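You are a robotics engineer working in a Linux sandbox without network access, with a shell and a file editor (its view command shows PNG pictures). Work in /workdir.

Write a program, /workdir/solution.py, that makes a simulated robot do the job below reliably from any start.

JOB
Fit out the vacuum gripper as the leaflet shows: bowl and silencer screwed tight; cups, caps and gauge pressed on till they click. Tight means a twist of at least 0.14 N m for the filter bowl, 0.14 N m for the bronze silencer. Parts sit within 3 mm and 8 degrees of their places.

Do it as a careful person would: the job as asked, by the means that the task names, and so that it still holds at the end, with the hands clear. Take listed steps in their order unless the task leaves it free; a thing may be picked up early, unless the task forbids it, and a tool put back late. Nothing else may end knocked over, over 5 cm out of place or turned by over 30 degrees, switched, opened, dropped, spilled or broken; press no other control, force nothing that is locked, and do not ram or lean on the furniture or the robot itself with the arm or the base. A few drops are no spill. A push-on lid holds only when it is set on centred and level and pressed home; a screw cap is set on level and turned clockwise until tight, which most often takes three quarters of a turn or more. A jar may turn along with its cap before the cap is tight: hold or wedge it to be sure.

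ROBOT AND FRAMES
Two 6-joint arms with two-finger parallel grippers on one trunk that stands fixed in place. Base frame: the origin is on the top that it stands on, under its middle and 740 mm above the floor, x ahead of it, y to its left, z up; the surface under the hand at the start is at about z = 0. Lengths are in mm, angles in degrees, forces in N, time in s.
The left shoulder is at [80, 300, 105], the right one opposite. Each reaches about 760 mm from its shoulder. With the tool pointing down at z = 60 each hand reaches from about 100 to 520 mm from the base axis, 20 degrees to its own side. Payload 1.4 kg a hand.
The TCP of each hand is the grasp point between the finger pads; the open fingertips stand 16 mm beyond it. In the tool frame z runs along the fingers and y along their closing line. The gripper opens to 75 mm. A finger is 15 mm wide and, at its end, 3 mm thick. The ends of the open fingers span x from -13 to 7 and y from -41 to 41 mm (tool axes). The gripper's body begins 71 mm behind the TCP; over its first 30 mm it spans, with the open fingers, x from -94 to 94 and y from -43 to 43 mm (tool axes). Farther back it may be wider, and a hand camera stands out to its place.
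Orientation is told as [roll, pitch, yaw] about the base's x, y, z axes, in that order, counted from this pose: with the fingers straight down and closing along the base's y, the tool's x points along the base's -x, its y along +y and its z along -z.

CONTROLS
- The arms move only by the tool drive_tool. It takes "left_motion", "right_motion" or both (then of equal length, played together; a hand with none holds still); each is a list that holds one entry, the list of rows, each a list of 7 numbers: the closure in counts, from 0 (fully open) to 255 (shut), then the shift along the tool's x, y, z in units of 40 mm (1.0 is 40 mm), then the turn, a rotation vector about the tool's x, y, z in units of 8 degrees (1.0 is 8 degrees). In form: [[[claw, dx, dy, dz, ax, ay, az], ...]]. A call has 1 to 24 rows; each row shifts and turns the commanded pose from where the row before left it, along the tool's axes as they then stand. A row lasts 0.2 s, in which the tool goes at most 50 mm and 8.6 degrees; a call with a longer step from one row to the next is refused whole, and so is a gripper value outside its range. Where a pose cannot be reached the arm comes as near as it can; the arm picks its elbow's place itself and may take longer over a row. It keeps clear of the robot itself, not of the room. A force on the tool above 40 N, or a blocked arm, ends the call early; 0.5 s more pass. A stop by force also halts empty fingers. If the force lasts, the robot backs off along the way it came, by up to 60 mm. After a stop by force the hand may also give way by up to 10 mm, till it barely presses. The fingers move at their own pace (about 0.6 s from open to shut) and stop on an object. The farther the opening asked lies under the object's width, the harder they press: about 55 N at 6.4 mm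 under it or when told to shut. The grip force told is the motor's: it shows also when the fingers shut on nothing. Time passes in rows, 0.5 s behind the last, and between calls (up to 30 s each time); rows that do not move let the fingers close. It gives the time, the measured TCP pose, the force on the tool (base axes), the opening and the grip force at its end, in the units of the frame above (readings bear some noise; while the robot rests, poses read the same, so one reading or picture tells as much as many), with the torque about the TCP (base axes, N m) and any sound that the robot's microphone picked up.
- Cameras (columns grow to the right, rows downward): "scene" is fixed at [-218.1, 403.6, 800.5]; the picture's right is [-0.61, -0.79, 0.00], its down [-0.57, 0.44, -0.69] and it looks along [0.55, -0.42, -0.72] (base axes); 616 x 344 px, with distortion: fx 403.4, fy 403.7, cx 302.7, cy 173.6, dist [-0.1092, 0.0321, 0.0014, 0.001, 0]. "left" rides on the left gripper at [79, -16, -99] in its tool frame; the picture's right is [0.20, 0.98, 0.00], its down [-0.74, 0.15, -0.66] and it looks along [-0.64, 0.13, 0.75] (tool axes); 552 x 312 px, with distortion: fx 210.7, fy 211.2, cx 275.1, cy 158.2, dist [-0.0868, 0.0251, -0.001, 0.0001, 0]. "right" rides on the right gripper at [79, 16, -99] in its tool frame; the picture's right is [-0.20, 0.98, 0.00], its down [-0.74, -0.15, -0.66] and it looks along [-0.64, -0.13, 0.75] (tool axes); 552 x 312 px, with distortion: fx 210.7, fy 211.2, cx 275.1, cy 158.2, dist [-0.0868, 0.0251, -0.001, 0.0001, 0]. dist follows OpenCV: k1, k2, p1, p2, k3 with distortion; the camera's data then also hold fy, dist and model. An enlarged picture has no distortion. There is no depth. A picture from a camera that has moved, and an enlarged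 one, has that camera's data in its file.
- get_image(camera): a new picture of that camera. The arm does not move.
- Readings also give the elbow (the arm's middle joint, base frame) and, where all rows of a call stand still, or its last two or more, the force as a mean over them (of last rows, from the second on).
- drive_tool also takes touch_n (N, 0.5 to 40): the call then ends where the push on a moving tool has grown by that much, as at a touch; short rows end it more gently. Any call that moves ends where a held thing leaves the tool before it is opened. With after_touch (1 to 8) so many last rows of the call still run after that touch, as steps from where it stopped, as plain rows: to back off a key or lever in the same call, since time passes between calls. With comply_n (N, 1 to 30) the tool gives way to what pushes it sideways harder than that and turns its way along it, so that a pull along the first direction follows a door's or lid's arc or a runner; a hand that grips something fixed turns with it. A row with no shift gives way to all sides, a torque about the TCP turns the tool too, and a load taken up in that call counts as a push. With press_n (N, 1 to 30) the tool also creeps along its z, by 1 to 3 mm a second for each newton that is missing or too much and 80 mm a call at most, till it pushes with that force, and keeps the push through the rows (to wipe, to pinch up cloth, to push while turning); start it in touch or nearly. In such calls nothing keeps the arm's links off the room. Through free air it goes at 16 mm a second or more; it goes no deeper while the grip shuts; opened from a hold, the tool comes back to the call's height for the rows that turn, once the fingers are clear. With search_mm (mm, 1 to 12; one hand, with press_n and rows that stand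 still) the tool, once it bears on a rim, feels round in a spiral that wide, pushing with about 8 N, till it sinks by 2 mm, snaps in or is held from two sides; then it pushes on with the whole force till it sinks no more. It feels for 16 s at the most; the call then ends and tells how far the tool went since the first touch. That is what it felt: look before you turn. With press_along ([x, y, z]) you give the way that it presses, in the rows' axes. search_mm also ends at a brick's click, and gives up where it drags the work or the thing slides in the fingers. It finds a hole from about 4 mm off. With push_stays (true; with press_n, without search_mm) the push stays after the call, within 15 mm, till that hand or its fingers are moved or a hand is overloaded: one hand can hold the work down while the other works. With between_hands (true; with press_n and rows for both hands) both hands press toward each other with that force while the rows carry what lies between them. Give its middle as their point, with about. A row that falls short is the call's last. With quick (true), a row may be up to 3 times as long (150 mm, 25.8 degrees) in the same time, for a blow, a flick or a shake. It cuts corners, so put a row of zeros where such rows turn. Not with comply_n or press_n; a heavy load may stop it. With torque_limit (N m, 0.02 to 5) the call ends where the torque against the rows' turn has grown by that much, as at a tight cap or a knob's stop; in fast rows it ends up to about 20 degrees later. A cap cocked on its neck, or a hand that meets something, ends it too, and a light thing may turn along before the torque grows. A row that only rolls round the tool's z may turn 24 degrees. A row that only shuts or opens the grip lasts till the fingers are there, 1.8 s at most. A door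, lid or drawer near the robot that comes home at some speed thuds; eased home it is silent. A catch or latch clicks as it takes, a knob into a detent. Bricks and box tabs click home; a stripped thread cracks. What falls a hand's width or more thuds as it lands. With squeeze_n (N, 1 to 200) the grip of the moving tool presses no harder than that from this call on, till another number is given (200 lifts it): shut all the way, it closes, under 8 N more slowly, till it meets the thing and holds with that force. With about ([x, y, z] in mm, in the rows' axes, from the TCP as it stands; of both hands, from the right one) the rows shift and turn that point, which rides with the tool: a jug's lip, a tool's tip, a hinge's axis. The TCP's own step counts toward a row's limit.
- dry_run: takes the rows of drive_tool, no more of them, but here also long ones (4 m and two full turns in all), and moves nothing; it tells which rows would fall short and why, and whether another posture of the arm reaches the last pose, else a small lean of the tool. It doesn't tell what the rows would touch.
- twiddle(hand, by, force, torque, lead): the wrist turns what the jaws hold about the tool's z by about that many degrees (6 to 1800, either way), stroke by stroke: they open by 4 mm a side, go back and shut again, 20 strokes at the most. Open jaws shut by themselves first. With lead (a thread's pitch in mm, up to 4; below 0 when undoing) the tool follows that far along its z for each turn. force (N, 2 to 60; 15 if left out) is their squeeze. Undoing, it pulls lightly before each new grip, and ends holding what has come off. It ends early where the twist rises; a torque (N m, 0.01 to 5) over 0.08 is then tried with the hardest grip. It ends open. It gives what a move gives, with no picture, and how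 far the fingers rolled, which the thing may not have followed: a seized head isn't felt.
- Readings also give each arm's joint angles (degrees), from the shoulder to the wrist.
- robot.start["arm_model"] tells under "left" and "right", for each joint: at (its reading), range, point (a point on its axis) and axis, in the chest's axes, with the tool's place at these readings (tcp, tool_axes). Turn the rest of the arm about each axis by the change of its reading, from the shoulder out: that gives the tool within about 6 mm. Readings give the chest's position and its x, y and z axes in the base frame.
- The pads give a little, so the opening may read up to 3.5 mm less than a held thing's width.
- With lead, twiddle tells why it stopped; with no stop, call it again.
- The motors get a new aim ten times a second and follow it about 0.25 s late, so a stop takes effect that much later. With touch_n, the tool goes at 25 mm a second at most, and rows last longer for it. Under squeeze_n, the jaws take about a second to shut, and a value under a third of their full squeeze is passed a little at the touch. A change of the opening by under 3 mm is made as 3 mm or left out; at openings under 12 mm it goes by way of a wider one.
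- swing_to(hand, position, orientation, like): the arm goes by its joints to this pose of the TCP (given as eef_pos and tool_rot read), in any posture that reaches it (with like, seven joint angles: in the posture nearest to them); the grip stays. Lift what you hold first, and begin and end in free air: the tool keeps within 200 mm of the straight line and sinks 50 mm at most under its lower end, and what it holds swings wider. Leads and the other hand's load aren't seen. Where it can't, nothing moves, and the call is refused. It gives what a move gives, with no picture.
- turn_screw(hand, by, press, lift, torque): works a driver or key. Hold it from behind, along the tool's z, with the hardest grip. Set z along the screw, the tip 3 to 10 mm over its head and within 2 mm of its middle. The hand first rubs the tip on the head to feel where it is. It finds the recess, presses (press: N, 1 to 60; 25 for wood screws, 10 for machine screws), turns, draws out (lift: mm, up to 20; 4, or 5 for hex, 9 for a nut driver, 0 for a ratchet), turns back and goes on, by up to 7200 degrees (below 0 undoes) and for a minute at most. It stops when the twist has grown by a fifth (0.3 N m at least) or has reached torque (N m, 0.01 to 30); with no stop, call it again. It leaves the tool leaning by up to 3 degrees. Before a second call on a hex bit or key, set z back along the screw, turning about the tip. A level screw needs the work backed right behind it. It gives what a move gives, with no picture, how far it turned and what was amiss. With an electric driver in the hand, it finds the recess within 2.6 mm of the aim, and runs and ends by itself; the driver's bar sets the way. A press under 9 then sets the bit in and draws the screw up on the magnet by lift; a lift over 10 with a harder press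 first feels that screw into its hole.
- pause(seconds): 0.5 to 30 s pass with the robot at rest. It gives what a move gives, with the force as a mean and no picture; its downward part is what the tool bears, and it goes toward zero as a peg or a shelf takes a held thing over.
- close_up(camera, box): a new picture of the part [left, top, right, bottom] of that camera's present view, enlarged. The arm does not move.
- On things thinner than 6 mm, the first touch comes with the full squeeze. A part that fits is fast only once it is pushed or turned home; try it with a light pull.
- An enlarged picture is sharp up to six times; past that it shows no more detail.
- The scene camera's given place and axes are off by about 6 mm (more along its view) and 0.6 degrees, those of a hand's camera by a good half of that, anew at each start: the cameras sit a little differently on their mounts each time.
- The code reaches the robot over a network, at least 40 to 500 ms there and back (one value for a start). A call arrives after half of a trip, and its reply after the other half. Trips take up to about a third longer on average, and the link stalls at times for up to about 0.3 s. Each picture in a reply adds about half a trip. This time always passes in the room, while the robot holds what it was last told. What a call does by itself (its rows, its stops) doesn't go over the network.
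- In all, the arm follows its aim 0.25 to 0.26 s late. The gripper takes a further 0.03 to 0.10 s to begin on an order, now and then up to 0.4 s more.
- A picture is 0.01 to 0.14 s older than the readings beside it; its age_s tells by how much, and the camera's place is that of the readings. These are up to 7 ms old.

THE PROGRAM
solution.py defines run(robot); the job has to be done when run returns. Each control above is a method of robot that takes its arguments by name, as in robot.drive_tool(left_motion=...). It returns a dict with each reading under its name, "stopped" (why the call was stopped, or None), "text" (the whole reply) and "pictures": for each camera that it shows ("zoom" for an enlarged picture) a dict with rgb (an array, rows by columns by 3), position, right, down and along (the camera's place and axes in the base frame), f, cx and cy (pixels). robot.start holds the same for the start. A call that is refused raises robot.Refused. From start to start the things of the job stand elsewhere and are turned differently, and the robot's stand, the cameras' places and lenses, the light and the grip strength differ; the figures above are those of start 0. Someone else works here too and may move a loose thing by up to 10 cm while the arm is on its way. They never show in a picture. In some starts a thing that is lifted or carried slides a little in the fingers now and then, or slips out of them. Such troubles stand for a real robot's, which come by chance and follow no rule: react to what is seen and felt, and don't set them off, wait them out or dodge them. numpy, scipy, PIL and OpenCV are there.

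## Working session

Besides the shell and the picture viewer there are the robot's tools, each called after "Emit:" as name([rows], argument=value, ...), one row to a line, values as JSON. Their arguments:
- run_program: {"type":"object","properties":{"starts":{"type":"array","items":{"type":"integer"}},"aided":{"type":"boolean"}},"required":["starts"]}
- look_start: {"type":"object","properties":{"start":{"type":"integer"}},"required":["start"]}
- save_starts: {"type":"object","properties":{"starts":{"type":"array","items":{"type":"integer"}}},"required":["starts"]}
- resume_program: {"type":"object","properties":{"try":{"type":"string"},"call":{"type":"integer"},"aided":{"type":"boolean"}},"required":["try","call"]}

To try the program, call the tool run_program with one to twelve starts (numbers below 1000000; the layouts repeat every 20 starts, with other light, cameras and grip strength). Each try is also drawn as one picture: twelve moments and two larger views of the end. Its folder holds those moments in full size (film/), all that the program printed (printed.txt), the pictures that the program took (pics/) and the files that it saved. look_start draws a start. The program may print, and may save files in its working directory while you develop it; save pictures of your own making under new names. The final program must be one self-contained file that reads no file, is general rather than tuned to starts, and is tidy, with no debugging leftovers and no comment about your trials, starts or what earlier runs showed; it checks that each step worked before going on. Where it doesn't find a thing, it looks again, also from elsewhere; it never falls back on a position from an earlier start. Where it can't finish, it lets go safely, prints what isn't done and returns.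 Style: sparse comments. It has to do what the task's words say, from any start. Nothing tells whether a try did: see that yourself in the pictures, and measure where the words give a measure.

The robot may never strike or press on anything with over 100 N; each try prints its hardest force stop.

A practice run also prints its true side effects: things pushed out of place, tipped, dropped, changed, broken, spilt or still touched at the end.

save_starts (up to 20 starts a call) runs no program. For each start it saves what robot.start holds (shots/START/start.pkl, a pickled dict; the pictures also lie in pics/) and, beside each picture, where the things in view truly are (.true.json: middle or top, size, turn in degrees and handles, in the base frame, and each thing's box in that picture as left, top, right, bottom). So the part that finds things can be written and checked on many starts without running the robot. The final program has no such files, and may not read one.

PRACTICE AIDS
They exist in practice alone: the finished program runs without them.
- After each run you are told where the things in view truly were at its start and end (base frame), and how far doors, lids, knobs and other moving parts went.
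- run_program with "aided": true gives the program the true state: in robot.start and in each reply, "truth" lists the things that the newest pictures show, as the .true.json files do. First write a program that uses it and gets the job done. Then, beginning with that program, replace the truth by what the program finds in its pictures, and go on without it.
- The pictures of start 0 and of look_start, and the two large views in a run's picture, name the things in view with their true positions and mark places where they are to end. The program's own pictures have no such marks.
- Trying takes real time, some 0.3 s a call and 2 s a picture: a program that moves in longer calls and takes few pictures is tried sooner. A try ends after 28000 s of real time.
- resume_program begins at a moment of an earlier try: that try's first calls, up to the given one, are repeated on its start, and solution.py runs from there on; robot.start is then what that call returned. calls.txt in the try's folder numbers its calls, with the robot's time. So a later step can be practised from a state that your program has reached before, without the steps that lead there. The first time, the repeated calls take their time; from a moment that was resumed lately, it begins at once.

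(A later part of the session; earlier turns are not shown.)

```bash
cd /workdir; cat src/a_geom.py src/b_shapes.py dev/head.py dev/x12.py
```

```text
import cv2
import numpy as np
from numpy.linalg import inv, norm
from scipy.sparse.csgraph import dijkstra
from scipy.spatial.transform import Rotation as Rot

X, Y, Z = np.eye(3)


# ---------------------------------------------------------------- geometry

def pose(p=(0, 0, 0), R=None):
    T = np.eye(4)
    T[:3, 3] = p
    if R is not None:
        T[:3, :3] = R
    return T


def spin(degrees):
    return Rot.from_rotvec(degrees, degrees=True).as_matrix()


def spin_of(R):
    return Rot.from_matrix(R).as_rotvec(degrees=True)


def rolled(axis, radians):
    """Rotations about one of the three axes."""
    R, (i, j) = np.tile(np.eye(3), (len(radians), 1, 1)), ((axis + 1) % 3, (axis + 2) % 3)
    R[:, i, i] = R[:, j, j] = np.cos(radians)
    R[:, j, i], R[:, i, j] = np.sin(radians), -np.sin(radians)
    return R


def twist(v):
    return pose(v[:3], spin(v[3:]))


def twist_of(T):
    return np.r_[T[:3, 3], spin_of(T[:3, :3])]


def move(T, P):
    return P @ T[:3, :3].T + T[:3, 3]


def shifted(T, d):
    return pose(d) @ T


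def unit(v):
    return v / (norm(v, axis=-1, keepdims=True) + 1e-12)


def angle(a, b):
    return np.degrees(np.arctan2(norm(np.cross(a, b)), a @ b))


def turn_onto(a, b):
    return spin(unit(np.cross(a, b)) * angle(a, b))


def blend(A, B, s):
    R = A[:3, :3] @ spin(s * spin_of(A[:3, :3].T @ B[:3, :3]))
    return pose(A[:3, 3] + s * (B[:3, 3] - A[:3, 3]), R)


def tool_axes(roll, pitch, yaw):
    return Rot.from_euler('xyz', [roll, pitch, yaw], degrees=True).as_matrix() @ np.diag([-1., 1, -1])


def segment(a, b, step=2.):
    a, b = np.asarray(a, float), np.asarray(b, float)
    n = max(2, int(norm(b - a) / step))
    return a + (np.arange(n)[:, None] + .5) / n * (b - a), np.tile(unit(b - a), (n, 1))


def circle(r, z, step=1.5):
    t = np.linspace(0, 2 * np.pi, int(np.clip(2 * np.pi * r / step, 10, 80)), endpoint=False)
    return np.c_[r * np.cos(t), r * np.sin(t), 0 * t + z], np.c_[-np.sin(t), np.cos(t), 0 * t]


def join(edges):
    return np.vstack([e[0] for e in edges]), np.vstack([e[1] for e in edges])


# ---------------------------------------------------------------- shapes

class Solid:
    """Body of revolution about z, given by its outline of (radius, height); it is clear above `opaque`."""

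    def __init__(self, outline, faint=(), step=.8, opaque=999):
        self.outline, self.step = np.array(outline, float), step
        o = self.outline
        self.radius, self.height = o.max(0)
        self.centre, self.half = Z * self.height / 2, np.array([self.radius, self.radius, self.height / 2])
        self.bound = np.hypot(self.radius, self.height / 2)
        self.rims = [circle(r, z, step) for i, (r, z) in enumerate(o) if r > 0 and i not in faint]
        section = np.zeros((int(self.height * 20) + 21, int(self.radius * 20) + 31), np.uint8)
        corners = np.where(o[:, :1] > 0, o, o - [.5, 0]) * 20 + 10
        cv2.fillPoly(section, [np.round(corners).astype(np.int32)], 1)
        section[int(opaque * 20) + 10:] = 0
        self.section = cv2.erode(section, np.ones((3, 3), np.uint8)) > 0

    def edges(self, eye):
        edges = list(self.rims)
        reach, side = np.hypot(eye[0], eye[1]), np.arctan2(eye[1], eye[0])
        for (r0, z0), (r1, z1) in zip(self.outline, self.outline[1:]):
            if z1 - z0 > 2.2:
                cos = (r0 - (r1 - r0) / (z1 - z0) * (z0 - eye[2])) / reach
                for t in side + np.array([-1, 1]) * np.arccos(cos) if abs(cos) < 1 else ():
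                    e = np.array([np.cos(t), np.sin(t), 0])
                    edges.append(segment(r0 * e + z0 * Z, r1 * e + z1 * Z, self.step))
        return join(edges)

    def blocks(self, P, ray):
        t = ((self.centre - P) * ray).sum(1)
        low, high = np.maximum(t - self.bound, .4), np.maximum(t + self.bound, .4)
        steps = low[:, None] + (high - low)[:, None] * np.linspace(0, 1, 32) ** 2
        P = P[:, None] + ray[:, None] * steps[..., None]
        rows, cols = self.section.shape
        r = (np.hypot(P[..., 0], P[..., 1]) * 20 + 10).astype(int).clip(0, cols - 1)
        return self.section[(P[..., 2] * 20 + 10).astype(int).clip(0, rows - 1), r].any(1)

    def distance(self, P):
        d = np.stack([np.hypot(P[..., 0], P[..., 1]) - self.radius,
                      abs(P[..., 2] - self.height / 2) - self.height / 2], -1)
        return norm(np.maximum(d, 0), axis=-1) + np.minimum(d.max(-1), 0)


class Nut(Solid):
    def __init__(self, r, height):
        super().__init__([(0, 0), (.86 * r, 0), (.86 * r, height), (0, height)])
        v = [r * np.array([np.cos(t), np.sin(t), 0]) for t in np.radians(np.arange(0, 361, 60))]
        self.lines = join([segment(a + z * Z, b + z * Z) for a, b in zip(v, v[1:]) for z in (0, height)])

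    def edges(self, eye):
        return self.lines


class Box:
    def __init__(self, low, high):
        low, high = np.array(low, float), np.array(high, float)
        self.centre, self.half = (low + high) / 2, (high - low) / 2
        self.bound = norm(self.half)
        signs = np.array([(a, b, c) for a in (-1, 1) for b in (-1, 1) for c in (-1, 1)])
        self.corners = self.centre + signs * self.half
        self.lines = join([segment(self.corners[i], self.corners[j], 3.) for i in range(8) for j in range(i)
                           if abs(signs[i] - signs[j]).sum() == 2])

    def edges(self, eye):
        return self.lines

    def blocks(self, P, ray):
        a, b = ((self.centre + side * (self.half - .02) - P) / (ray + 1e-9) for side in (-1, 1))
        return np.maximum(np.minimum(a, b).max(1), .4) < np.maximum(a, b).min(1)

    def distance(self, P):
        d = abs(P - self.centre) - self.half
        return norm(np.maximum(d, 0), axis=-1) + np.minimum(d.max(-1), 0)


def post(r, foot, top, chamfer):
    return Solid([(0, foot), (r, foot), (r, top - chamfer), (r - chamfer, top), (0, top)], step=1.5)


# The manifold's frame: origin on its top between the nipples, y toward the filter.
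DECK = 46.
NIPPLES = [(29, 0), (-29, 0)]
STEMS = [(29, 55), (29, -55), (-29, 55), (-29, -55)]
FILTER, PORT, FITTING = (0, 118), (28, -115), (-30, -115)
PLATE = Box((-55, -145, -30), (55, 150, 0))
MANIFOLD = [(PLATE, pose())] + [(shape, pose((*xy, 0))) for shape, places in [
    (Nut(9.35, 4.1), STEMS), (post(4.95, 4.1, 41.15, 1.5), STEMS),
    (Nut(8.85, 2.7), NIPPLES), (post(3.9, 2.7, 15., 1.2), NIPPLES),
    (Solid([(0, 0), (15, 0), (15, 10.15), (0, 10.15)], step=1.5), [FILTER]), (post(4.85, 10.15, 24.1, 1.45), [FILTER]),
    (Solid([(6, 0), (11.25, 0), (11.25, 9.2), (10.4, 10), (6, 10)], faint=[0], step=1.5), [PORT]),
    (Solid([(4.1, 0), (7.6, 0), (7.6, 8), (7.35, 10.6), (4.1, 10.6)], faint=[0], step=1.5), [FITTING])] for xy in places]
FEET = [(Box((-55, -145, -DECK), (55, 150, -30)), pose())] + [(Box((-76, y - 13, -DECK), (76, y + 13, 4 - DECK)), pose()) for y in (-86, 91)]


def finger_outline(width):
    """Edges of the two fingers as their own camera sees them, in the tool frame."""
    lines = [((-5.3, 0, 15), (-40.7, 1.9, -24)), ((6.7, .3, 16), (6.7, 2, 16)),
             ((7, 3.5, 12), (7, 7.1, -8)), ((7, 8.8, -14), (7, 17.2, -34))]
    return join([segment(*(np.array(line) + Y * width / 2) * [1, side, 1], .3 if line[0][2] == 16 else 1.5)
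                 for side in (-1, 1) for line in lines])


FINGER = [np.array([(-5.3, 0, 16), (6.7, 0, 16), (6.7, 2.5, 16), (7, 8, -12), (7, 1, -12), (-30, 1, -12)]),
          np.array([(7, 8, -12), (7, 1, -12), (-30, 1, -12), (7, 23, -45), (7, 27, -60), (7, 2, -60), (-58, 2, -45)])]
PALM = np.array([(x, y, z) for x, z, half in [(-80, -60, 42), (8, -60, 42), (8, -72, 44), (-20, -160, 40), (-80, -160, 40)] for y in (-half, half)])
STAND = Box((-50, -22, 0), (50, 22, 34))
LEAFLET, LEAFLET_LEAN = Box((0, -210, 0), (110, 210, 306)), pose(R=spin(Y * 30))


def tube(bore, r, height):
    c = .72
    return Solid([(bore, c), (bore + c, 0), (r - c, 0), (r, c), (r, height - c), (r - c, height), (bore + c, height),
                  (bore, height - c), (bore, c)], faint=[0, 1, 2, 5, 6, 8])


class Kind:
    """A kind of part.

    `tints` lists its colours by the height up to which they reach, `rests` the tilts at which it can lie.
    Its foot meets the manifold at the height `entry` and is home at `seat`; the fingertips reach `grip` below its top.
    """

    def __init__(self, name, shape, tints, rests, places, entry, seat, grip, squeeze, push=0, lead=0, clear=0):
        self.name, self.shape, self.tints, self.rests = name, shape, tints, rests
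        self.places, self.entry, self.seat = places, entry, seat
        self.grip, self.squeeze, self.push, self.lead = grip, squeeze, push, lead
        self.clear = clear or entry
        self.stands = (0, -10, 10) if shape.outline[1, 0] > 5 else ()
        self.width = 2 * shape.radius
        self.opening = min(75, self.width + 20)
        t = np.arange(8) * np.pi / 4
        self.points = np.array([(r * np.cos(a), r * np.sin(a), z) for a in t
                                for r, z in shape.outline[shape.outline[:, 0] > 3]])

    def resting(self, tilt):
        """The pose at this tilt on a level surface, with the middle over the origin and the top toward x."""
        T = pose(R=spin(Y * tilt)) @ pose(-self.shape.centre)
        return shifted(T, -Z * move(T, self.points)[:, 2].min())

    def hold(self, lean):
        """The part's pose in a tool that leans from its axis about the closing line."""
        R = tool_axes(0, -lean, 0).T
        depth = self.grip / 2 if abs(lean) < 30 else min(self.grip / 2, self.shape.radius - 4.5)
        height = self.grip / 2 if abs(lean) > 120 else self.shape.height - self.grip / 2
        return pose((0, 0, 16 - depth) - R @ Z * height, R)


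CAP = Kind('cap', Solid([(3.9, 0), (7.9, 0), (7.9, 15.95), (6.5, 18.05), (0, 18.05)]),
           {'red': 99}, (0, 90, 180), NIPPLES, 15, 4.5, 11, 40, push=22)
ELEMENT = Kind('filter element', tube(5.45, 11.97, 26), {'light': 99}, (0, 90), [FILTER], 24.1, 10.15, 14, 30)
BOWL = Kind('filter bowl', Solid([(16.3, 0), (20.7, 0), (20.7, 11.5), (19.55, 11.5), (19.55, 41.1), (17, 44.1), (0, 44.1),
                                  (0, 40.2), (16.3, 40.2)], faint=[0, 2], opaque=11.5),
            {'dark': 11.5, 'glass': 99}, (0, 90, 180), [FILTER], 10, 0, 20, 40, lead=2, clear=36.2)
CARTRIDGE = Kind('cartridge', Solid([(0, 0), (4.5, 0), (5.7, 1.5), (5.7, 28), (8.5, 28), (8.5, 42.3), (7.8, 43), (3, 43), (0, 43)],
                                    faint=[2, 3]), {'warm': 99}, (0, 84, 180), [PORT], 10, -18, 13, 30)
SILENCER = Kind('silencer', Solid([(11.7, 0), (15.7, 0), (15.7, 11.2), (15.4, 11.2), (15.4, 42), (12.9, 45), (0, 45)], faint=[2]),
                {'dark': 11.5, 'warm': 99}, (0, 90, 180), [PORT], 10, 0, 20, 45, lead=2, clear=25)
GAUGE = Kind('gauge', Solid([(0, 0), (4, 0), (4, 13), (7, 13), (7, 19), (19.9, 19), (19.9, 34), (18.05, 34), (0, 34)], faint=[2, 3, 4]),
             {'dark': 33, 'white': 99}, (0, 50, 90, 180), [FITTING], 10.6, -1.5, 14, 40, push=25)
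SLEEVE = Kind('sleeve', tube(5.45, 9.47, 25.5), {'dark': 99}, (0, 90), STEMS, 41.15, 4.1, 14, 30)
CUP = Kind('cup', Solid([(0, 0), (9.45, 0), (9.45, 12), (15.45, 16.1), (10, 20.3), (15.45, 24.65), (10, 28.5), (17.72, 36.15),
                         (2.9, 29.15), (0, 29.15)], faint=[2, 4, 6]), {'green': 99}, (0, 83, 180), STEMS, 41.15, 29.8, 23, 12, push=22)
KINDS = [CAP, ELEMENT, BOWL, CARTRIDGE, SILENCER, GAUGE, SLEEVE, CUP]

import pickle, time, traceback, os, glob
np.set_printoptions(suppress=True,linewidth=200,precision=1)
class Spy:
    def __init__(s,r): s.r=r; s.start=r.start; s.Refused=r.Refused; s.log=[]; s.n=0; s.truth=r.start.get('truth'); s.t=0
    def __getattr__(s,name):
        f=getattr(s.r,name)
        def call(**k):
            r=f(**k); s.n+=1; s.t=r.get('time_s',s.t)
            if r.get('truth'): s.truth=r['truth']
            s.log.append((name,k,{a:b for a,b in r.items() if a not in('pictures','truth')}))
            x=[l for l in r['text'].split('\n') if l and not l.startswith(('left_','right_','chest','time_s','left joints','right joints','the right tool went','the left tool went','truth')) and name not in('close_up','dry_run')]
            if x: print(f'      [{s.n}] {name}:',' | '.join(x)[:520])
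            return r
        return call
def note(self,what,view,fit):
    n=self.robot.n
    fits=[] if fit is None else [f[3] for f in fit] if isinstance(fit,list) else [fit]
    text=' '.join(f'{f[1].name[:9] if f[1] else "stand"} {f[4]:.2f}+{f[3].share:.2f}' for f in fit) if isinstance(fit,list) else f'{fit.share:.2f} {fit.count}' if fit else ''
    if isinstance(fit,Fit) and (VERBOSE or fit.share<.55): print(f'      [{n}] {what} {text}',fit.freedom@fit.x)
    im=(255*(view.rgb[:,:,::-1]/255)**.7).astype(np.uint8);im[view.masked>0]//=2;im=cv2.resize(im,None,fx=1.5,fy=1.5,interpolation=cv2.INTER_CUBIC)
    for f in fits:
        u,_,_=view.trace(f.M,*f.outline())
        for x,y in u[view.shows(u)]: cv2.circle(im,(int((x+.5)*12-4),int((y+.5)*12-4)),5,(255,0,255),-1,cv2.LINE_AA,3)
    cv2.putText(im,f'{n} {what} {text}',(3,18),0,.65,(0,255,255),2);cv2.imwrite(f'n{n:04d}_{what}.jpg',im)
    if KEEP: pickle.dump(dict(rgb=view.rgb.astype(np.uint8),f=view.f,middle=view.middle,T=view.T,masked=np.packbits(view.masked),
       fit=isinstance(fit,Fit) and dict(M=fit.M,start=fit.start,freedom=fit.freedom,share=fit.share,count=fit.count),width=[a.width for a in self.arms]),open(f'v{n:04d}_{what}.pkl','wb'))
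KEEP=True
Bench.note=note
VERBOSE=True
NAMES={'blanking cap':CAP,'filter element':ELEMENT,'filter bowl':BOWL,'ejector cartridge':CARTRIDGE,'bronze silencer':SILENCER,'vacuum gauge':GAUGE,'spacer sleeve':SLEEVE,'suction cup':CUP}
def save(b,tag):
    P=lambda p:(KINDS.index(p.kind),p.T)
    pickle.dump(dict(n=b.robot.n,x=b.calibration.x,cov=b.calibration.cov,loose=[P(p) for p in b.loose],fitted=[P(p) for p in b.fitted],leaflet=b.leaflet,stand=b.stand,
      arms=[(a.opening,a.held and P(a.held),a.hold,a.reply_now(),a.nominal_mount,a.command) for a in b.arms],start={k:v for k,v in b.robot.start.items() if k!='truth'}),open(f'state_{tag}.pkl','wb'))
    print('saved',tag,'at call',b.robot.n,'t',b.robot.t)
Arm.reply_now=lambda a:{k:v for k,v in a.reply.items() if k not in('pictures','truth')}
def restore(robot,path):
    d=pickle.load(open('/workdir/runs/'+path,'rb'));robot.start=d['start'];robot.n=d['n'];b=Bench(robot);b.calibration.x,b.calibration.cov=d['x'],d['cov']
    P=lambda p:Part(KINDS[p[0]],p[1])
    b.loose=[P(p) for p in d['loose']];b.fitted=[P(p) for p in d['fitted']];b.leaflet,b.stand=d.get('leaflet'),d.get('stand')
    for a,(o,h,H,r,m,*c) in zip(b.arms,d['arms']): a.opening,a.held,a.hold=o,h and P(h),H;a.take(r);a.command=a.read if len(c)==0 else c[0]
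    return b
import sys
def run(robot):
    robot=Spy(robot);out=sys.stdout;sys.stdout=open('log.txt','w',buffering=1);t0=time.process_time();end='done'
    try: main(robot)
    except Exception as e: traceback.print_exc(file=sys.stdout);end=repr(e)
    sys.stdout.close();sys.stdout=out
    print(end,'calls',robot.n,'t',robot.t,'cpu',round(time.process_time()-t0))
    pickle.dump(robot.log,open('log.pkl','wb'))
def state(arm,site,tag=''):
    now=inv(site)@arm.tool()@arm.hold;print('   ',tag,'foot',now[:3,3],'lean',np.degrees(now[:2,2]),'F',arm.force,'tq',np.array(arm.reply[arm.side+'_torque'])*100,'lag',arm.lag(),'w',arm.width,'t',arm.reply['time_s'])
    return now

def cup_opening(self):
    o=[31,29.5,28,0][(len(self.fitted)+int(self.robot.start['left_eef_pos'][2]*10))%4];print('   cup opening',o);return o
Bench.cup_opening=cup_opening
def main(robot):
    global VERBOSE;VERBOSE=False
    b=Bench(robot);b.prepare();print('missing',[k and k.name for k in b.missing()]);save(b,'0');b.work()
    for a in b.arms: b.park(a)
```

```bash
cd /workdir; cat src/c_vision.py src/c_zfind.py
```

```text
# ---------------------------------------------------------------- pictures and edge fitting

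def hidden(P, eye, things):
    """Which points are covered, seen from the eye, by things given as (shape, pose)."""
    ray = unit(eye - P)
    covered = np.zeros(len(P), bool)
    for shape, T in things:
        to = move(T, shape.centre) - P
        t = (to * ray).sum(1)
        i = np.flatnonzero(~covered & (t > -shape.bound) & ((to * to).sum(1) - t * t < shape.bound ** 2))
        if len(i):
            back = inv(T)
            covered[i] = shape.blocks(move(back, P[i]), unit(ray[i] @ back[:3, :3].T))
    return covered


def sample(image, u):
    flat = u.reshape(len(u), -1, 2).astype(np.float32)
    values = cv2.remap(image, flat[..., 0], flat[..., 1], cv2.INTER_LINEAR, borderMode=cv2.BORDER_REPLICATE)
    return values.reshape(u.shape[:-1] + image.shape[2:])


class View:
    """A picture; T is the camera's pose, at first as it was read."""
    BORDER = 160

    def __init__(self, picture):
        self.rgb = np.asarray(picture['rgb'], np.float32)
        self.f, self.middle = picture['f'], np.array([picture['cx'], picture['cy']])
        axes = Rot.from_matrix(np.array([picture['right'], picture['down'], picture['along']]).T)
        self.T = pose(picture['position'], axes.as_matrix())
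        self.size = np.array(self.rgb.shape[1::-1])
        self.masked = np.zeros(self.rgb.shape[:2], np.uint8)
        self.tone = np.sqrt(self.rgb / 255 + .01)
        self.smooth = cv2.GaussianBlur(self.tone, (0, 0), .7)
        self.grain = np.median(norm(self.smooth[:, 2:] - self.smooth[:, :-2], axis=2)) / 2
        self.edge_maps = None

    def pixel(self, Q):
        return Q[..., :2] / np.maximum(Q[..., 2:], 1) * self.f + self.middle

    def project(self, P):
        return self.pixel(move(inv(self.T), P))

    def ground(self, u, z):
        ray = np.concatenate([(u - self.middle) / self.f, np.ones(np.shape(u)[:-1] + (1,))], -1) @ self.T[:3, :3].T
        return self.T[:3, 3] + ray * (z - self.T[2, 3]) / np.minimum(ray[..., 2:], -1e-3)

    def shows(self, u):
        x, y = np.clip(u, 0, self.size - 1).astype(int).T
        return ((u > 2) & (u < self.size - 3)).all(1) & (self.masked[y, x] == 0)

    def hull(self, u, grow=0):
        mask = np.zeros_like(self.masked)
        corners = cv2.convexHull(np.round(np.clip(u, -1e4, 1e4)).astype(np.int32))
        cv2.fillConvexPoly(mask, corners, 1)
        if grow:
            cv2.polylines(mask, [corners], True, 1, int(2 * grow))
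        return mask

    def trace(self, M, P, D):
        """Pixels, edge normals and camera coordinates of edge points P with directions D under the pose M."""
        Q = move(M, P)
        u = self.pixel(Q)
        t = unit(self.pixel(Q + .05 * D @ M[:3, :3].T) - u)
        return u, np.c_[-t[:, 1], t[:, 0]], Q

    def nearest_edges(self, u, n, reach):
        s = np.arange(-reach - 1.5, reach + 1.6, .5)
        line = u[:, None] + s[:, None] * n[:, None]
        along = n[:, None, ::-1] * [1, -1]
        profile = sum(sample(self.smooth, line + k * along) for k in (-1.5, 0, 1.5)) / 3
        slope = norm(profile[:, 3:] - profile[:, :-3], axis=2) / 1.5
        a, b, c = slope[:, :-2], slope[:, 1:-1], slope[:, 2:]
        offset = (s[2:-3] + .25) + .25 * (a - c) / np.minimum(a - 2 * b + c, -1e-9)
        peak = (b >= a) & (b > c) & (b > max(.007, 1.7 * self.grain))
        strength = np.where(peak, np.minimum(b / .06, 1), 0)
        best = (np.sqrt(strength) * np.exp(-2 * np.minimum(abs(offset) / reach, 5) ** 2)).argmax(1)
        i = np.arange(len(u))
        return np.where(peak[i, best], offset[i, best], 0), strength[i, best]

    def best_shifts(self, u, n, reach):
        """The shifts that lay the most edge points on edges of their direction, with their scores."""
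        if self.edge_maps is None:
            soft = cv2.GaussianBlur(self.tone, (0, 0), 1.)
            gx, gy = cv2.Sobel(soft, cv2.CV_32F, 1, 0) / 8, cv2.Sobel(soft, cv2.CV_32F, 0, 1) / 8
            a, b = (gx * gx - gy * gy).sum(2), 2 * (gx * gy).sum(2)
            power, way = np.hypot(a, b), np.arctan2(b, a) / 2
            maps = [power / (power + .018 ** 2) * np.cos(way - k * np.pi / 8) ** 8 for k in range(8)]
            maps = [cv2.GaussianBlur(cv2.dilate(m, np.ones((2, 2))), (0, 0), 1.2) - .08 for m in maps]
            self.edge_maps = [np.pad(m * (self.masked == 0), self.BORDER) for m in maps]
        reach = int(min(reach, self.BORDER / 2 - 1))
        ways = np.round(np.arctan2(n[:, 1], n[:, 0]) * 8 / np.pi).astype(int) % 8
        near = ((u > -reach) & (u < self.size + reach)).all(1)
        total = np.zeros((2 * reach + 1,) * 2, np.float32)
        for (x, y), k in zip(np.round(u[near] + .5).astype(int) + self.BORDER - reach, ways[near]):
            total += self.edge_maps[k][y:y + 2 * reach + 1, x:x + 2 * reach + 1]
        peaks = np.argwhere(total == cv2.dilate(total, np.ones((5, 5))))
        return [(total[y, x], np.array([x, y]) - reach) for y, x in peaks[np.argsort(-total[tuple(peaks.T)])[:4]]]


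class Fit:
    """Fits a rigid set of things to the edges in a view.

    M takes the set's frame to the camera's. Each column of `freedom` is a twist in the
    set's frame (mm, degrees) of the size by which M may be wrong.
    """

    def __init__(self, view, things, M, freedom, covers=()):
        self.view, self.things, self.covers = view, things, list(covers)
        self.start, self.freedom = M, freedom
        self.x = np.zeros(freedom.shape[1])
        self.share = self.count = self.score = 0

    @property
    def M(self):
        return self.start @ twist(self.freedom @ self.x)

    def spread(self):
        return self.freedom @ inv(self.information) @ self.freedom.T

    def outline(self):
        eye = inv(self.M)[:3, 3]
        edges = []
        for shape, T in self.things:
            P, D = shape.edges(move(inv(T), eye))
            edges.append((move(T, P), D @ T[:3, :3].T))
        P, D = join(edges)
        Q = move(self.M, P)
        keep = (Q[:, 2] > 20) & (abs(self.view.pixel(Q) - self.view.size / 2) < self.view.size / 2 + 80).all(1)
        keep[keep] = ~hidden(P[keep], eye, list(self.things) + self.covers)
        return P[keep], D[keep]

    def flow(self, P):
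        """How the points' pixels change with x."""
        u = self.view.pixel(move(self.M, P))
        steps = [self.start @ twist(self.freedom @ (self.x + e)) for e in np.eye(len(self.x)) * 1e-3]
        return np.stack([self.view.pixel(move(M, P)) - u for M in steps], -1) * 1e3

    def guesses(self, spread=3., step=2.2):
        """Tries the ways in which the outline may deform, each with all shifts; the best come first."""
        P, D = self.outline()
        thin = slice(None, None, 1 + len(P) // 350)
        P, D = P[thin], D[thin]
        if len(P) < 12:
            return []
        flow = self.flow(P)
        shift = flow.mean(0)
        to_x = shift.T @ inv(shift @ shift.T + np.eye(2))
        still = np.eye(len(self.x)) - to_x @ shift
        _, sizes, modes = np.linalg.svd(((flow - shift) @ still).reshape(-1, len(self.x)), full_matrices=False)
        tries = np.zeros((1, len(self.x)))
        for size, mode in zip(sizes[:3] / np.sqrt(len(P)), modes @ still.T):
            n = min(int(.75 * spread * size / step), 3)
            tries = (tries[:, None] + np.arange(-n, n + 1)[:, None] * mode * .75 * spread / (n + .5)).reshape(-1, len(self.x))
        reach = spread * norm(shift, 2) + 2
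        found = []
        for x in self.x + tries:
            u, n, _ = self.view.trace(self.start @ twist(self.freedom @ x), P, D)
            found += [(score, x + to_x @ d) for score, d in self.view.best_shifts(u, n, reach)]
        distinct = []
        for _, x in sorted(found, key=lambda f: -f[0])[:60]:
            if all(np.sqrt(((flow @ (x - other)) ** 2).sum(1).mean()) > 3 for other in distinct):
                distinct.append(x)
        return distinct

    def solve(self, tries=5):
        """The best of the fits that grow from the first guesses; more are tried while none is good."""
        fits = [self]
        for k, x in enumerate(self.guesses()[:7]):
            if k >= tries and max(fit.share for fit in fits) > .66:
                break
            fit = Fit(self.view, self.things, self.start, self.freedom, self.covers)
            fit.x = x
            fits.append(fit.refine() if 0 < fit.refine().share < .66 else fit)
        return max(fits, key=lambda fit: fit.score - fit.x @ fit.x / 4 if fit.count else -1e9)

    def refine(self, reaches=(6, 4, 3, 3, 2, 2)):
        for k, reach in enumerate(reaches):
            if k in (0, 2):
                outline = self.outline()
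            u, n, _ = self.view.trace(self.M, *outline)
            seen = self.view.shows(u)
            if seen.sum() < 12:
                self.share = self.count = self.score = 0
                return self
            gap, strength = self.view.nearest_edges(u[seen], n[seen], reach)
            J = (self.flow(outline[0][seen]) * n[seen, :, None]).sum(1)
            dx = np.zeros_like(self.x)
            for _ in range(6):
                w = strength / (1 + (4 * (gap - J @ dx) / reach) ** 2)
                self.information = J.T @ (J * w[:, None]) + np.eye(len(dx))
                dx = np.linalg.solve(self.information, J.T @ (w * gap) - self.x)
            self.x = self.x + dx
        hit = (strength > 0) & (abs(gap - J @ dx) < .8)
        self.count, self.share, self.score = hit.sum(), hit.mean(), np.sqrt(strength)[hit].sum()
        return self


def freedoms(shift, turn, about=(0, 0, 0), axes=np.eye(3)):
    """Twists along and around the given axes through a point; zero sizes are left out."""
    columns = [np.r_[s * a, 0, 0, 0] for s, a in zip(np.broadcast_to(shift, 3), axes.T) if s]
    columns += [np.r_[np.cross(about, np.radians(t * a)), t * a] for t, a in zip(np.broadcast_to(turn, 3), axes.T) if t]
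    return np.array(columns).T


# ---------------------------------------------------------------- finding things by colour

def tint_maps(view):
    """Masks of the pixels by their colour relative to the table's."""
    log = np.log(cv2.GaussianBlur(view.rgb, (0, 0), .8) + 8)
    colour = np.dstack([log[..., :2] - log[..., 2:], log.mean(2)])
    free = colour[view.masked == 0][::7]
    table = np.median(free[np.argsort(free[:, 0] + free[:, 1])[:len(free) // 3]], 0)
    like = free[norm((free - table)[:, :2], axis=1) < .1]
    red, green, light = np.moveaxis(colour - [*np.median(like[:, :2], 0), np.percentile(like[:, 2], 65)], 2, 0)
    maps = {'table': (np.hypot(red, green) < .12) & (light > -1.05), 'red': red > 2.4 * np.maximum(green, .08) + .25,
            'green': (green > .25) & (green > red + .15), 'warm': (red > .62) & (green > .3) & (red < 2.4 * green + .25)}
    plain = ~np.any(list(maps.values()), 0)
    maps.update(plain=plain, dark=plain & (light < -.3), light=plain & (light > -.8), white=plain & (light > -.05),
                glass=plain & (abs(light + .25) < .6))
    return maps


def locate(views, inside, outside, low, high, yaws):
    """Where a light thing stands, by points that lie on it and on the table around it; with a score up to 1."""
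    points = np.vstack([inside, outside])
    sign = np.r_[np.ones(len(inside)), -np.ones(len(outside))]
    maps = [tint_maps(view) for view in views]
    maps = [np.pad((m['light'] * 1. - m['table']) * (view.masked == 0), 1) for m, view in zip(maps, views)]
    for step in (16, 4):
        xy = np.mgrid[low[0]:high[0] + 1:step, low[1]:high[1] + 1:step].reshape(2, -1).T
        scores = []
        for yaw in yaws:
            P = np.pad(xy, ((0, 0), (0, 1)))[:, None] + points @ spin(Z * yaw).T
            votes = 0
            for view, m in zip(views, maps):
                u = np.clip(view.project(P) + 1.5, 0, view.size + 1).astype(int)
                votes = votes + m[u[..., 1], u[..., 0]]
            scores.append((np.clip(votes, -1, 1) * sign).mean(1))
        k, i = np.unravel_index(np.argmax(scores), np.shape(scores))
        best, low, high, yaws = (*xy[i], yaws[k]), xy[i] - 20, xy[i] + 20, yaws[k] + np.arange(-6, 6.1, 1.5)
    return np.array(best), np.max(scores)


def frame_points(low, high, margins):
    """Points (x, y) on rectangles that lie outside the given one by each of the margins."""
    points = []
    for m in margins:
        (x0, y0), (x1, y1) = np.array(low) - m, np.array(high) + m
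        points += [(x, y) for x in (x0, x1) for y in np.linspace(y0, y1, 9)]
        points += [(x, y) for y in (y0, y1) for x in np.linspace(x0, x1, 7)]
    return np.array(points)


def locate_manifold(views):
    inside, outside = (np.insert(frame_points((-55, -147), (55, 147), m), 2, DECK, 1) for m in [(-6, -20), (8, 25)])
    return locate(views, inside, outside, (150, -400), (550, 400), np.arange(0, 180, 10.))


def locate_leaflet(views):
    inside, outside = (frame_points((0, -210), (120, 210), m) for m in [(-4, -12), (5, 16)])
    inside, outside = (move(LEAFLET_LEAN, np.insert(p[p[:, 0] < 100, ::-1], 0, 0, 1)) for p in (inside, outside))
    (x, y, yaw), score = locate(views, inside, outside, (400, -450), (700, 450), np.arange(-40, 41, 8.))
    return pose((x, y, 0), spin(Z * yaw)) @ LEAFLET_LEAN, score


def hull_points(shape):
    if isinstance(shape, Box):
        return shape.corners
    return np.vstack([circle(shape.radius, z, 4)[0] for z in (shape.outline[:, 1].min(), shape.height)])


def patches(kind, eye):
    """Convex patches of one tint each that make up a part's look, from back to front."""
    o = kind.shape.outline
    pieces = [(a, b) for a, b in zip(o, o[1:]) if abs(b - a).max() > 2]
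    pieces.sort(key=lambda piece: -abs((piece[0][1] + piece[1][1]) / 2 - eye[2]))
    return [(np.vstack([circle(r + .01, z, 4)[0] for r, z in (a, b)]),
             next(tint for tint, top in kind.tints.items() if (a[1] + b[1]) / 2 < top)) for a, b in pieces]


def match(view, maps, look, T, key, reach):
    """Slides a thing's look over the tint maps; gives its score, up to 1, and the shift in pixels."""
    pixels = [view.project(move(T, points)) for points, _ in look]
    low, high = np.vstack(pixels).min(0), np.vstack(pixels).max(0)
    rim = int((high - low).min() / 7) + 2
    low, size = np.floor(low).astype(int) - rim, np.ceil(high - low).astype(int) + 2 * rim + 1
    if size.max() > 2 * view.size.max():
        return 0, np.zeros(2)
    names = sorted({tint for _, tint in look})
    painted = np.zeros(size[::-1], np.uint8)
    for u, (_, tint) in zip(pixels, look):
        cv2.fillConvexPoly(painted, cv2.convexHull(np.round(u - low).astype(np.int32)), names.index(tint) + 1)
    around = (cv2.dilate(painted, np.ones((2 * rim + 1,) * 2)) > 0) & (painted == 0)

    def votes(tint, where):
        window = cv2.warpAffine(maps[tint], np.c_[np.eye(2), reach - low], tuple(map(int, size + 2 * reach)), flags=cv2.INTER_NEAREST)
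        return cv2.matchTemplate(window, where.astype(np.float32), cv2.TM_CCORR)

    score = sum(votes(tint, painted == i + 1) for i, tint in enumerate(names)) - votes('+' + key, around)
    _, best, _, at = cv2.minMaxLoc(score)
    return best / (painted > 0).sum(), np.array(at) - reach


def blobs(view, mask, least, level=0):
    """The middles of the patches in a mask that cover so many square mm, with their areas."""
    _, _, stats, middles = cv2.connectedComponentsWithStats(cv2.morphologyEx(mask.astype(np.uint8), cv2.MORPH_OPEN, np.ones((2, 2))))
    areas = stats[1:, 4] * (move(inv(view.T), view.ground(middles[1:], level + 15))[:, 2] / view.f) ** 2
    return [(u, area) for u, area in zip(middles[1:], areas) if area > least]


def recognise(view, kinds, level=0):
    """The parts of these kinds, and the stand (as None), that rest on a level surface in view: (score, kind, pose)."""
    tints = tint_maps(view)
    maps = {tint: ((m * 2. - 1) * (view.masked == 0)).astype(np.float32) for tint, m in tints.items()}
    maps['glass'][tints['table']] = 0
    maps.update({'+' + tint: np.maximum(m, 0) for tint, m in maps.items()})
    found = []
    for kind in kinds:
        shape, key = (kind.shape, list(kind.tints)[-1]) if kind else (STAND, 'plain')
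        anchor = shape.centre + Z * (list(kind.tints.values())[0] / 2 if kind and len(kind.tints) > 1 else 0)
        poses = [pose(R=spin(Z * yaw)) for yaw in range(0, 180, 10)] if kind is None else [
            pose(Z * 21 * (kind is GAUGE and tilt == 0), spin(Z * yaw)) @ kind.resting(tilt)
            for tilt in kind.rests for yaw in range(0, 360 if tilt % 180 else 1, 15)]
        for u, area in blobs(view, maps[key] > 0, .4 * shape.bound ** 2, level):
            if area > 9 * shape.bound ** 2:
                continue
            tries = []
            for T in poses:
                height = level + move(T, anchor)[2]
                T = shifted(T, view.ground(u, height) - move(T, anchor))
                look = patches(kind, move(inv(T), view.T[:3, 3])) if kind else [(STAND.corners, 'plain')]
                score, d = match(view, maps, look, T, key, int(.6 * shape.bound * view.f / norm(T[:3, 3] - view.T[:3, 3])))
                tries.append((score, shifted(T, view.ground(u + d, height) - view.ground(u, height))))
            tries.sort(key=lambda t: -t[0])
            for score, T in tries[:4]:
                if score > max(.4, tries[0][0] - .12):
                    free = freedoms([2, 2, 3], [1, 1, 6], shape.centre, T[:3, :3].T)
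                    fit = Fit(view, [(shape, pose())], inv(view.T) @ T, free).refine()
                    found.append((score + fit.share + .05 * (T[2, 2] > .99), kind, T, fit, score))
    chosen = []
    for score, kind, T, fit, s0 in sorted(found, key=lambda f: -f[0]):
        if all((k is None) != (kind is None) and GAUGE in (k, kind) or norm((T - other)[:2, 3]) > 30 for _, k, other, *_ in chosen):
            chosen.append((score, kind, T, fit, s0))
    return chosen
```

```bash
cd /workdir; for s in 60 62 64 65 66 67 68 69 70 71 72 73; do echo "== $s: $(wc -l < runs/021_start$s/log.txt) lines"; grep -E "^(cap|filter element|filter bowl|cartridge|silencer|gauge|sleeve|cup):" runs/021_start$s/log.txt | cut -c1-90 | tr '\n' ';'; echo; done
```

```text
== 60: 161 lines
sleeve: no free way 632;sleeve: no free way 640;cup: it does not click 794;
== 62: 996 lines
sleeve: no room for that grasp 803;sleeve: it cannot be grasped 844;cup: it does not go on 1027;cup: it is no longer where it was 1045;cup: it does not go on 1157;cup: it is no longer where it was 1177;cup: it does not go on 1278;cup: it is no longer where it was 1297;cup: it does not go on 1503;cup: it is no longer where it was 1524;cup: it is no longer where it was 1558;cup: it is not between the fingers 1592;cup: it is not between the fingers 1622;cup: it is no longer where it was 1654;cup: it is not between the fingers 1755;cup: it is not between the fingers 1791;cup: it is no longer where it was 1805;cup: it is not between the fingers 1818;cup: it is no longer where it was 1832;cup: it is not between the fingers 1845;cup: it is no longer where it was 1859;cup: it is not between the fingers 1873;cup: it is no longer where it was 1887;cup: it is not between the fingers 1900;cup: it is no longer where it was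 1914;cup: it is not between the fingers 1927;cup: it is no longer where it was 1941;cup: it is not between the fingers 1954;cup: it is not between the fingers 1971;cup: it is not between the fingers 1984;cup: it is no longer where it was 1998;cup: it is not between the fingers 2011;cup: it is no longer where it was 2025;
== 64: 209 lines
cup: it does not click 792;cup: it does not click 836;cup: it does not click 1012;cup: it is no longer where it was 1034;cup: it does not click 1138;
== 65: 400 lines
sleeve: no free way 646;cup: it does not go on 926;cup: it is no longer where it was 948;cup: it does not go on 1056;
== 66: 483 lines
cap: it is no longer where it was 108;cup: it does not click 873;cup: it does not go on 1001;cup: it does not go on 1118;cup: it does not go on 1240;cup: it is no longer where it was 1258;cup: it does not go on 1360;cup: it does not go on 1484;cup: it is no longer where it was 1503;cup: it does not click 1620;cup: it is no longer where it was 1643;cup: it does not click 1800;cup: it does not click 1944;cup: it does not click 2061;cup: it does not go on 2181;cup: it is no longer where it was 2201;cup: it does not go on 2324;cup: it does not click 2418;cup: it does not click 2475;cup: it does not click 2591;cup: it is no longer where it was 2612;
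== 67: 226 lines
cup: it does not click 881;cup: it is no longer where it was 904;cup: it does not click 1004;cup: it is not between the fingers 1029;cup: it does not click 1152;
== 68: 224 lines
cup: it does not go on 812;cup: it does not go on 932;cup: it does not click 1095;cup: it is no longer where it was 1115;
== 69: 255 lines
cup: it does not go on 806;cup: it is no longer where it was 824;cup: it does not click 947;cup: it is no longer where it was 965;cup: it does not click 1060;cup: it is no longer where it was 1079;cup: it cannot be grasped 1151;cup: it is not home 1207;cup: it is not home 1311;
== 70: 138 lines
cup: no free way 777;
== 71: 226 lines
filter bowl: no free way 289;filter bowl: no free way 296;filter bowl: it cannot be grasped 300;filter bowl: it cannot be grasped 360;cup: it does not click 1093;cup: it is no longer where it was 1114;cup: it does not go on 1220;cup: it is no longer where it was 1240;
== 72: 44 lines
cap: it cannot be grasped 151;cap: it cannot be grasped 160;cap: it cannot be grasped 167;cap: it cannot be grasped 174;cap: it cannot be grasped 181;cap: it cannot be grasped 188;cap: it cannot be grasped 195;cap: it cannot be grasped 202;cap: it cannot be grasped 209;cap: it cannot be grasped 216;cap: it cannot be grasped 223;cap: it cannot be grasped 230;cap: it cannot be grasped 237;cap: it cannot be grasped 244;cap: it cannot be grasped 251;cap: it cannot be grasped 258;cap: it cannot be grasped 265;cap: it cannot be grasped 272;cap: it cannot be grasped 279;cap: it cannot be grasped 286;
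== 73: 136 lines
```

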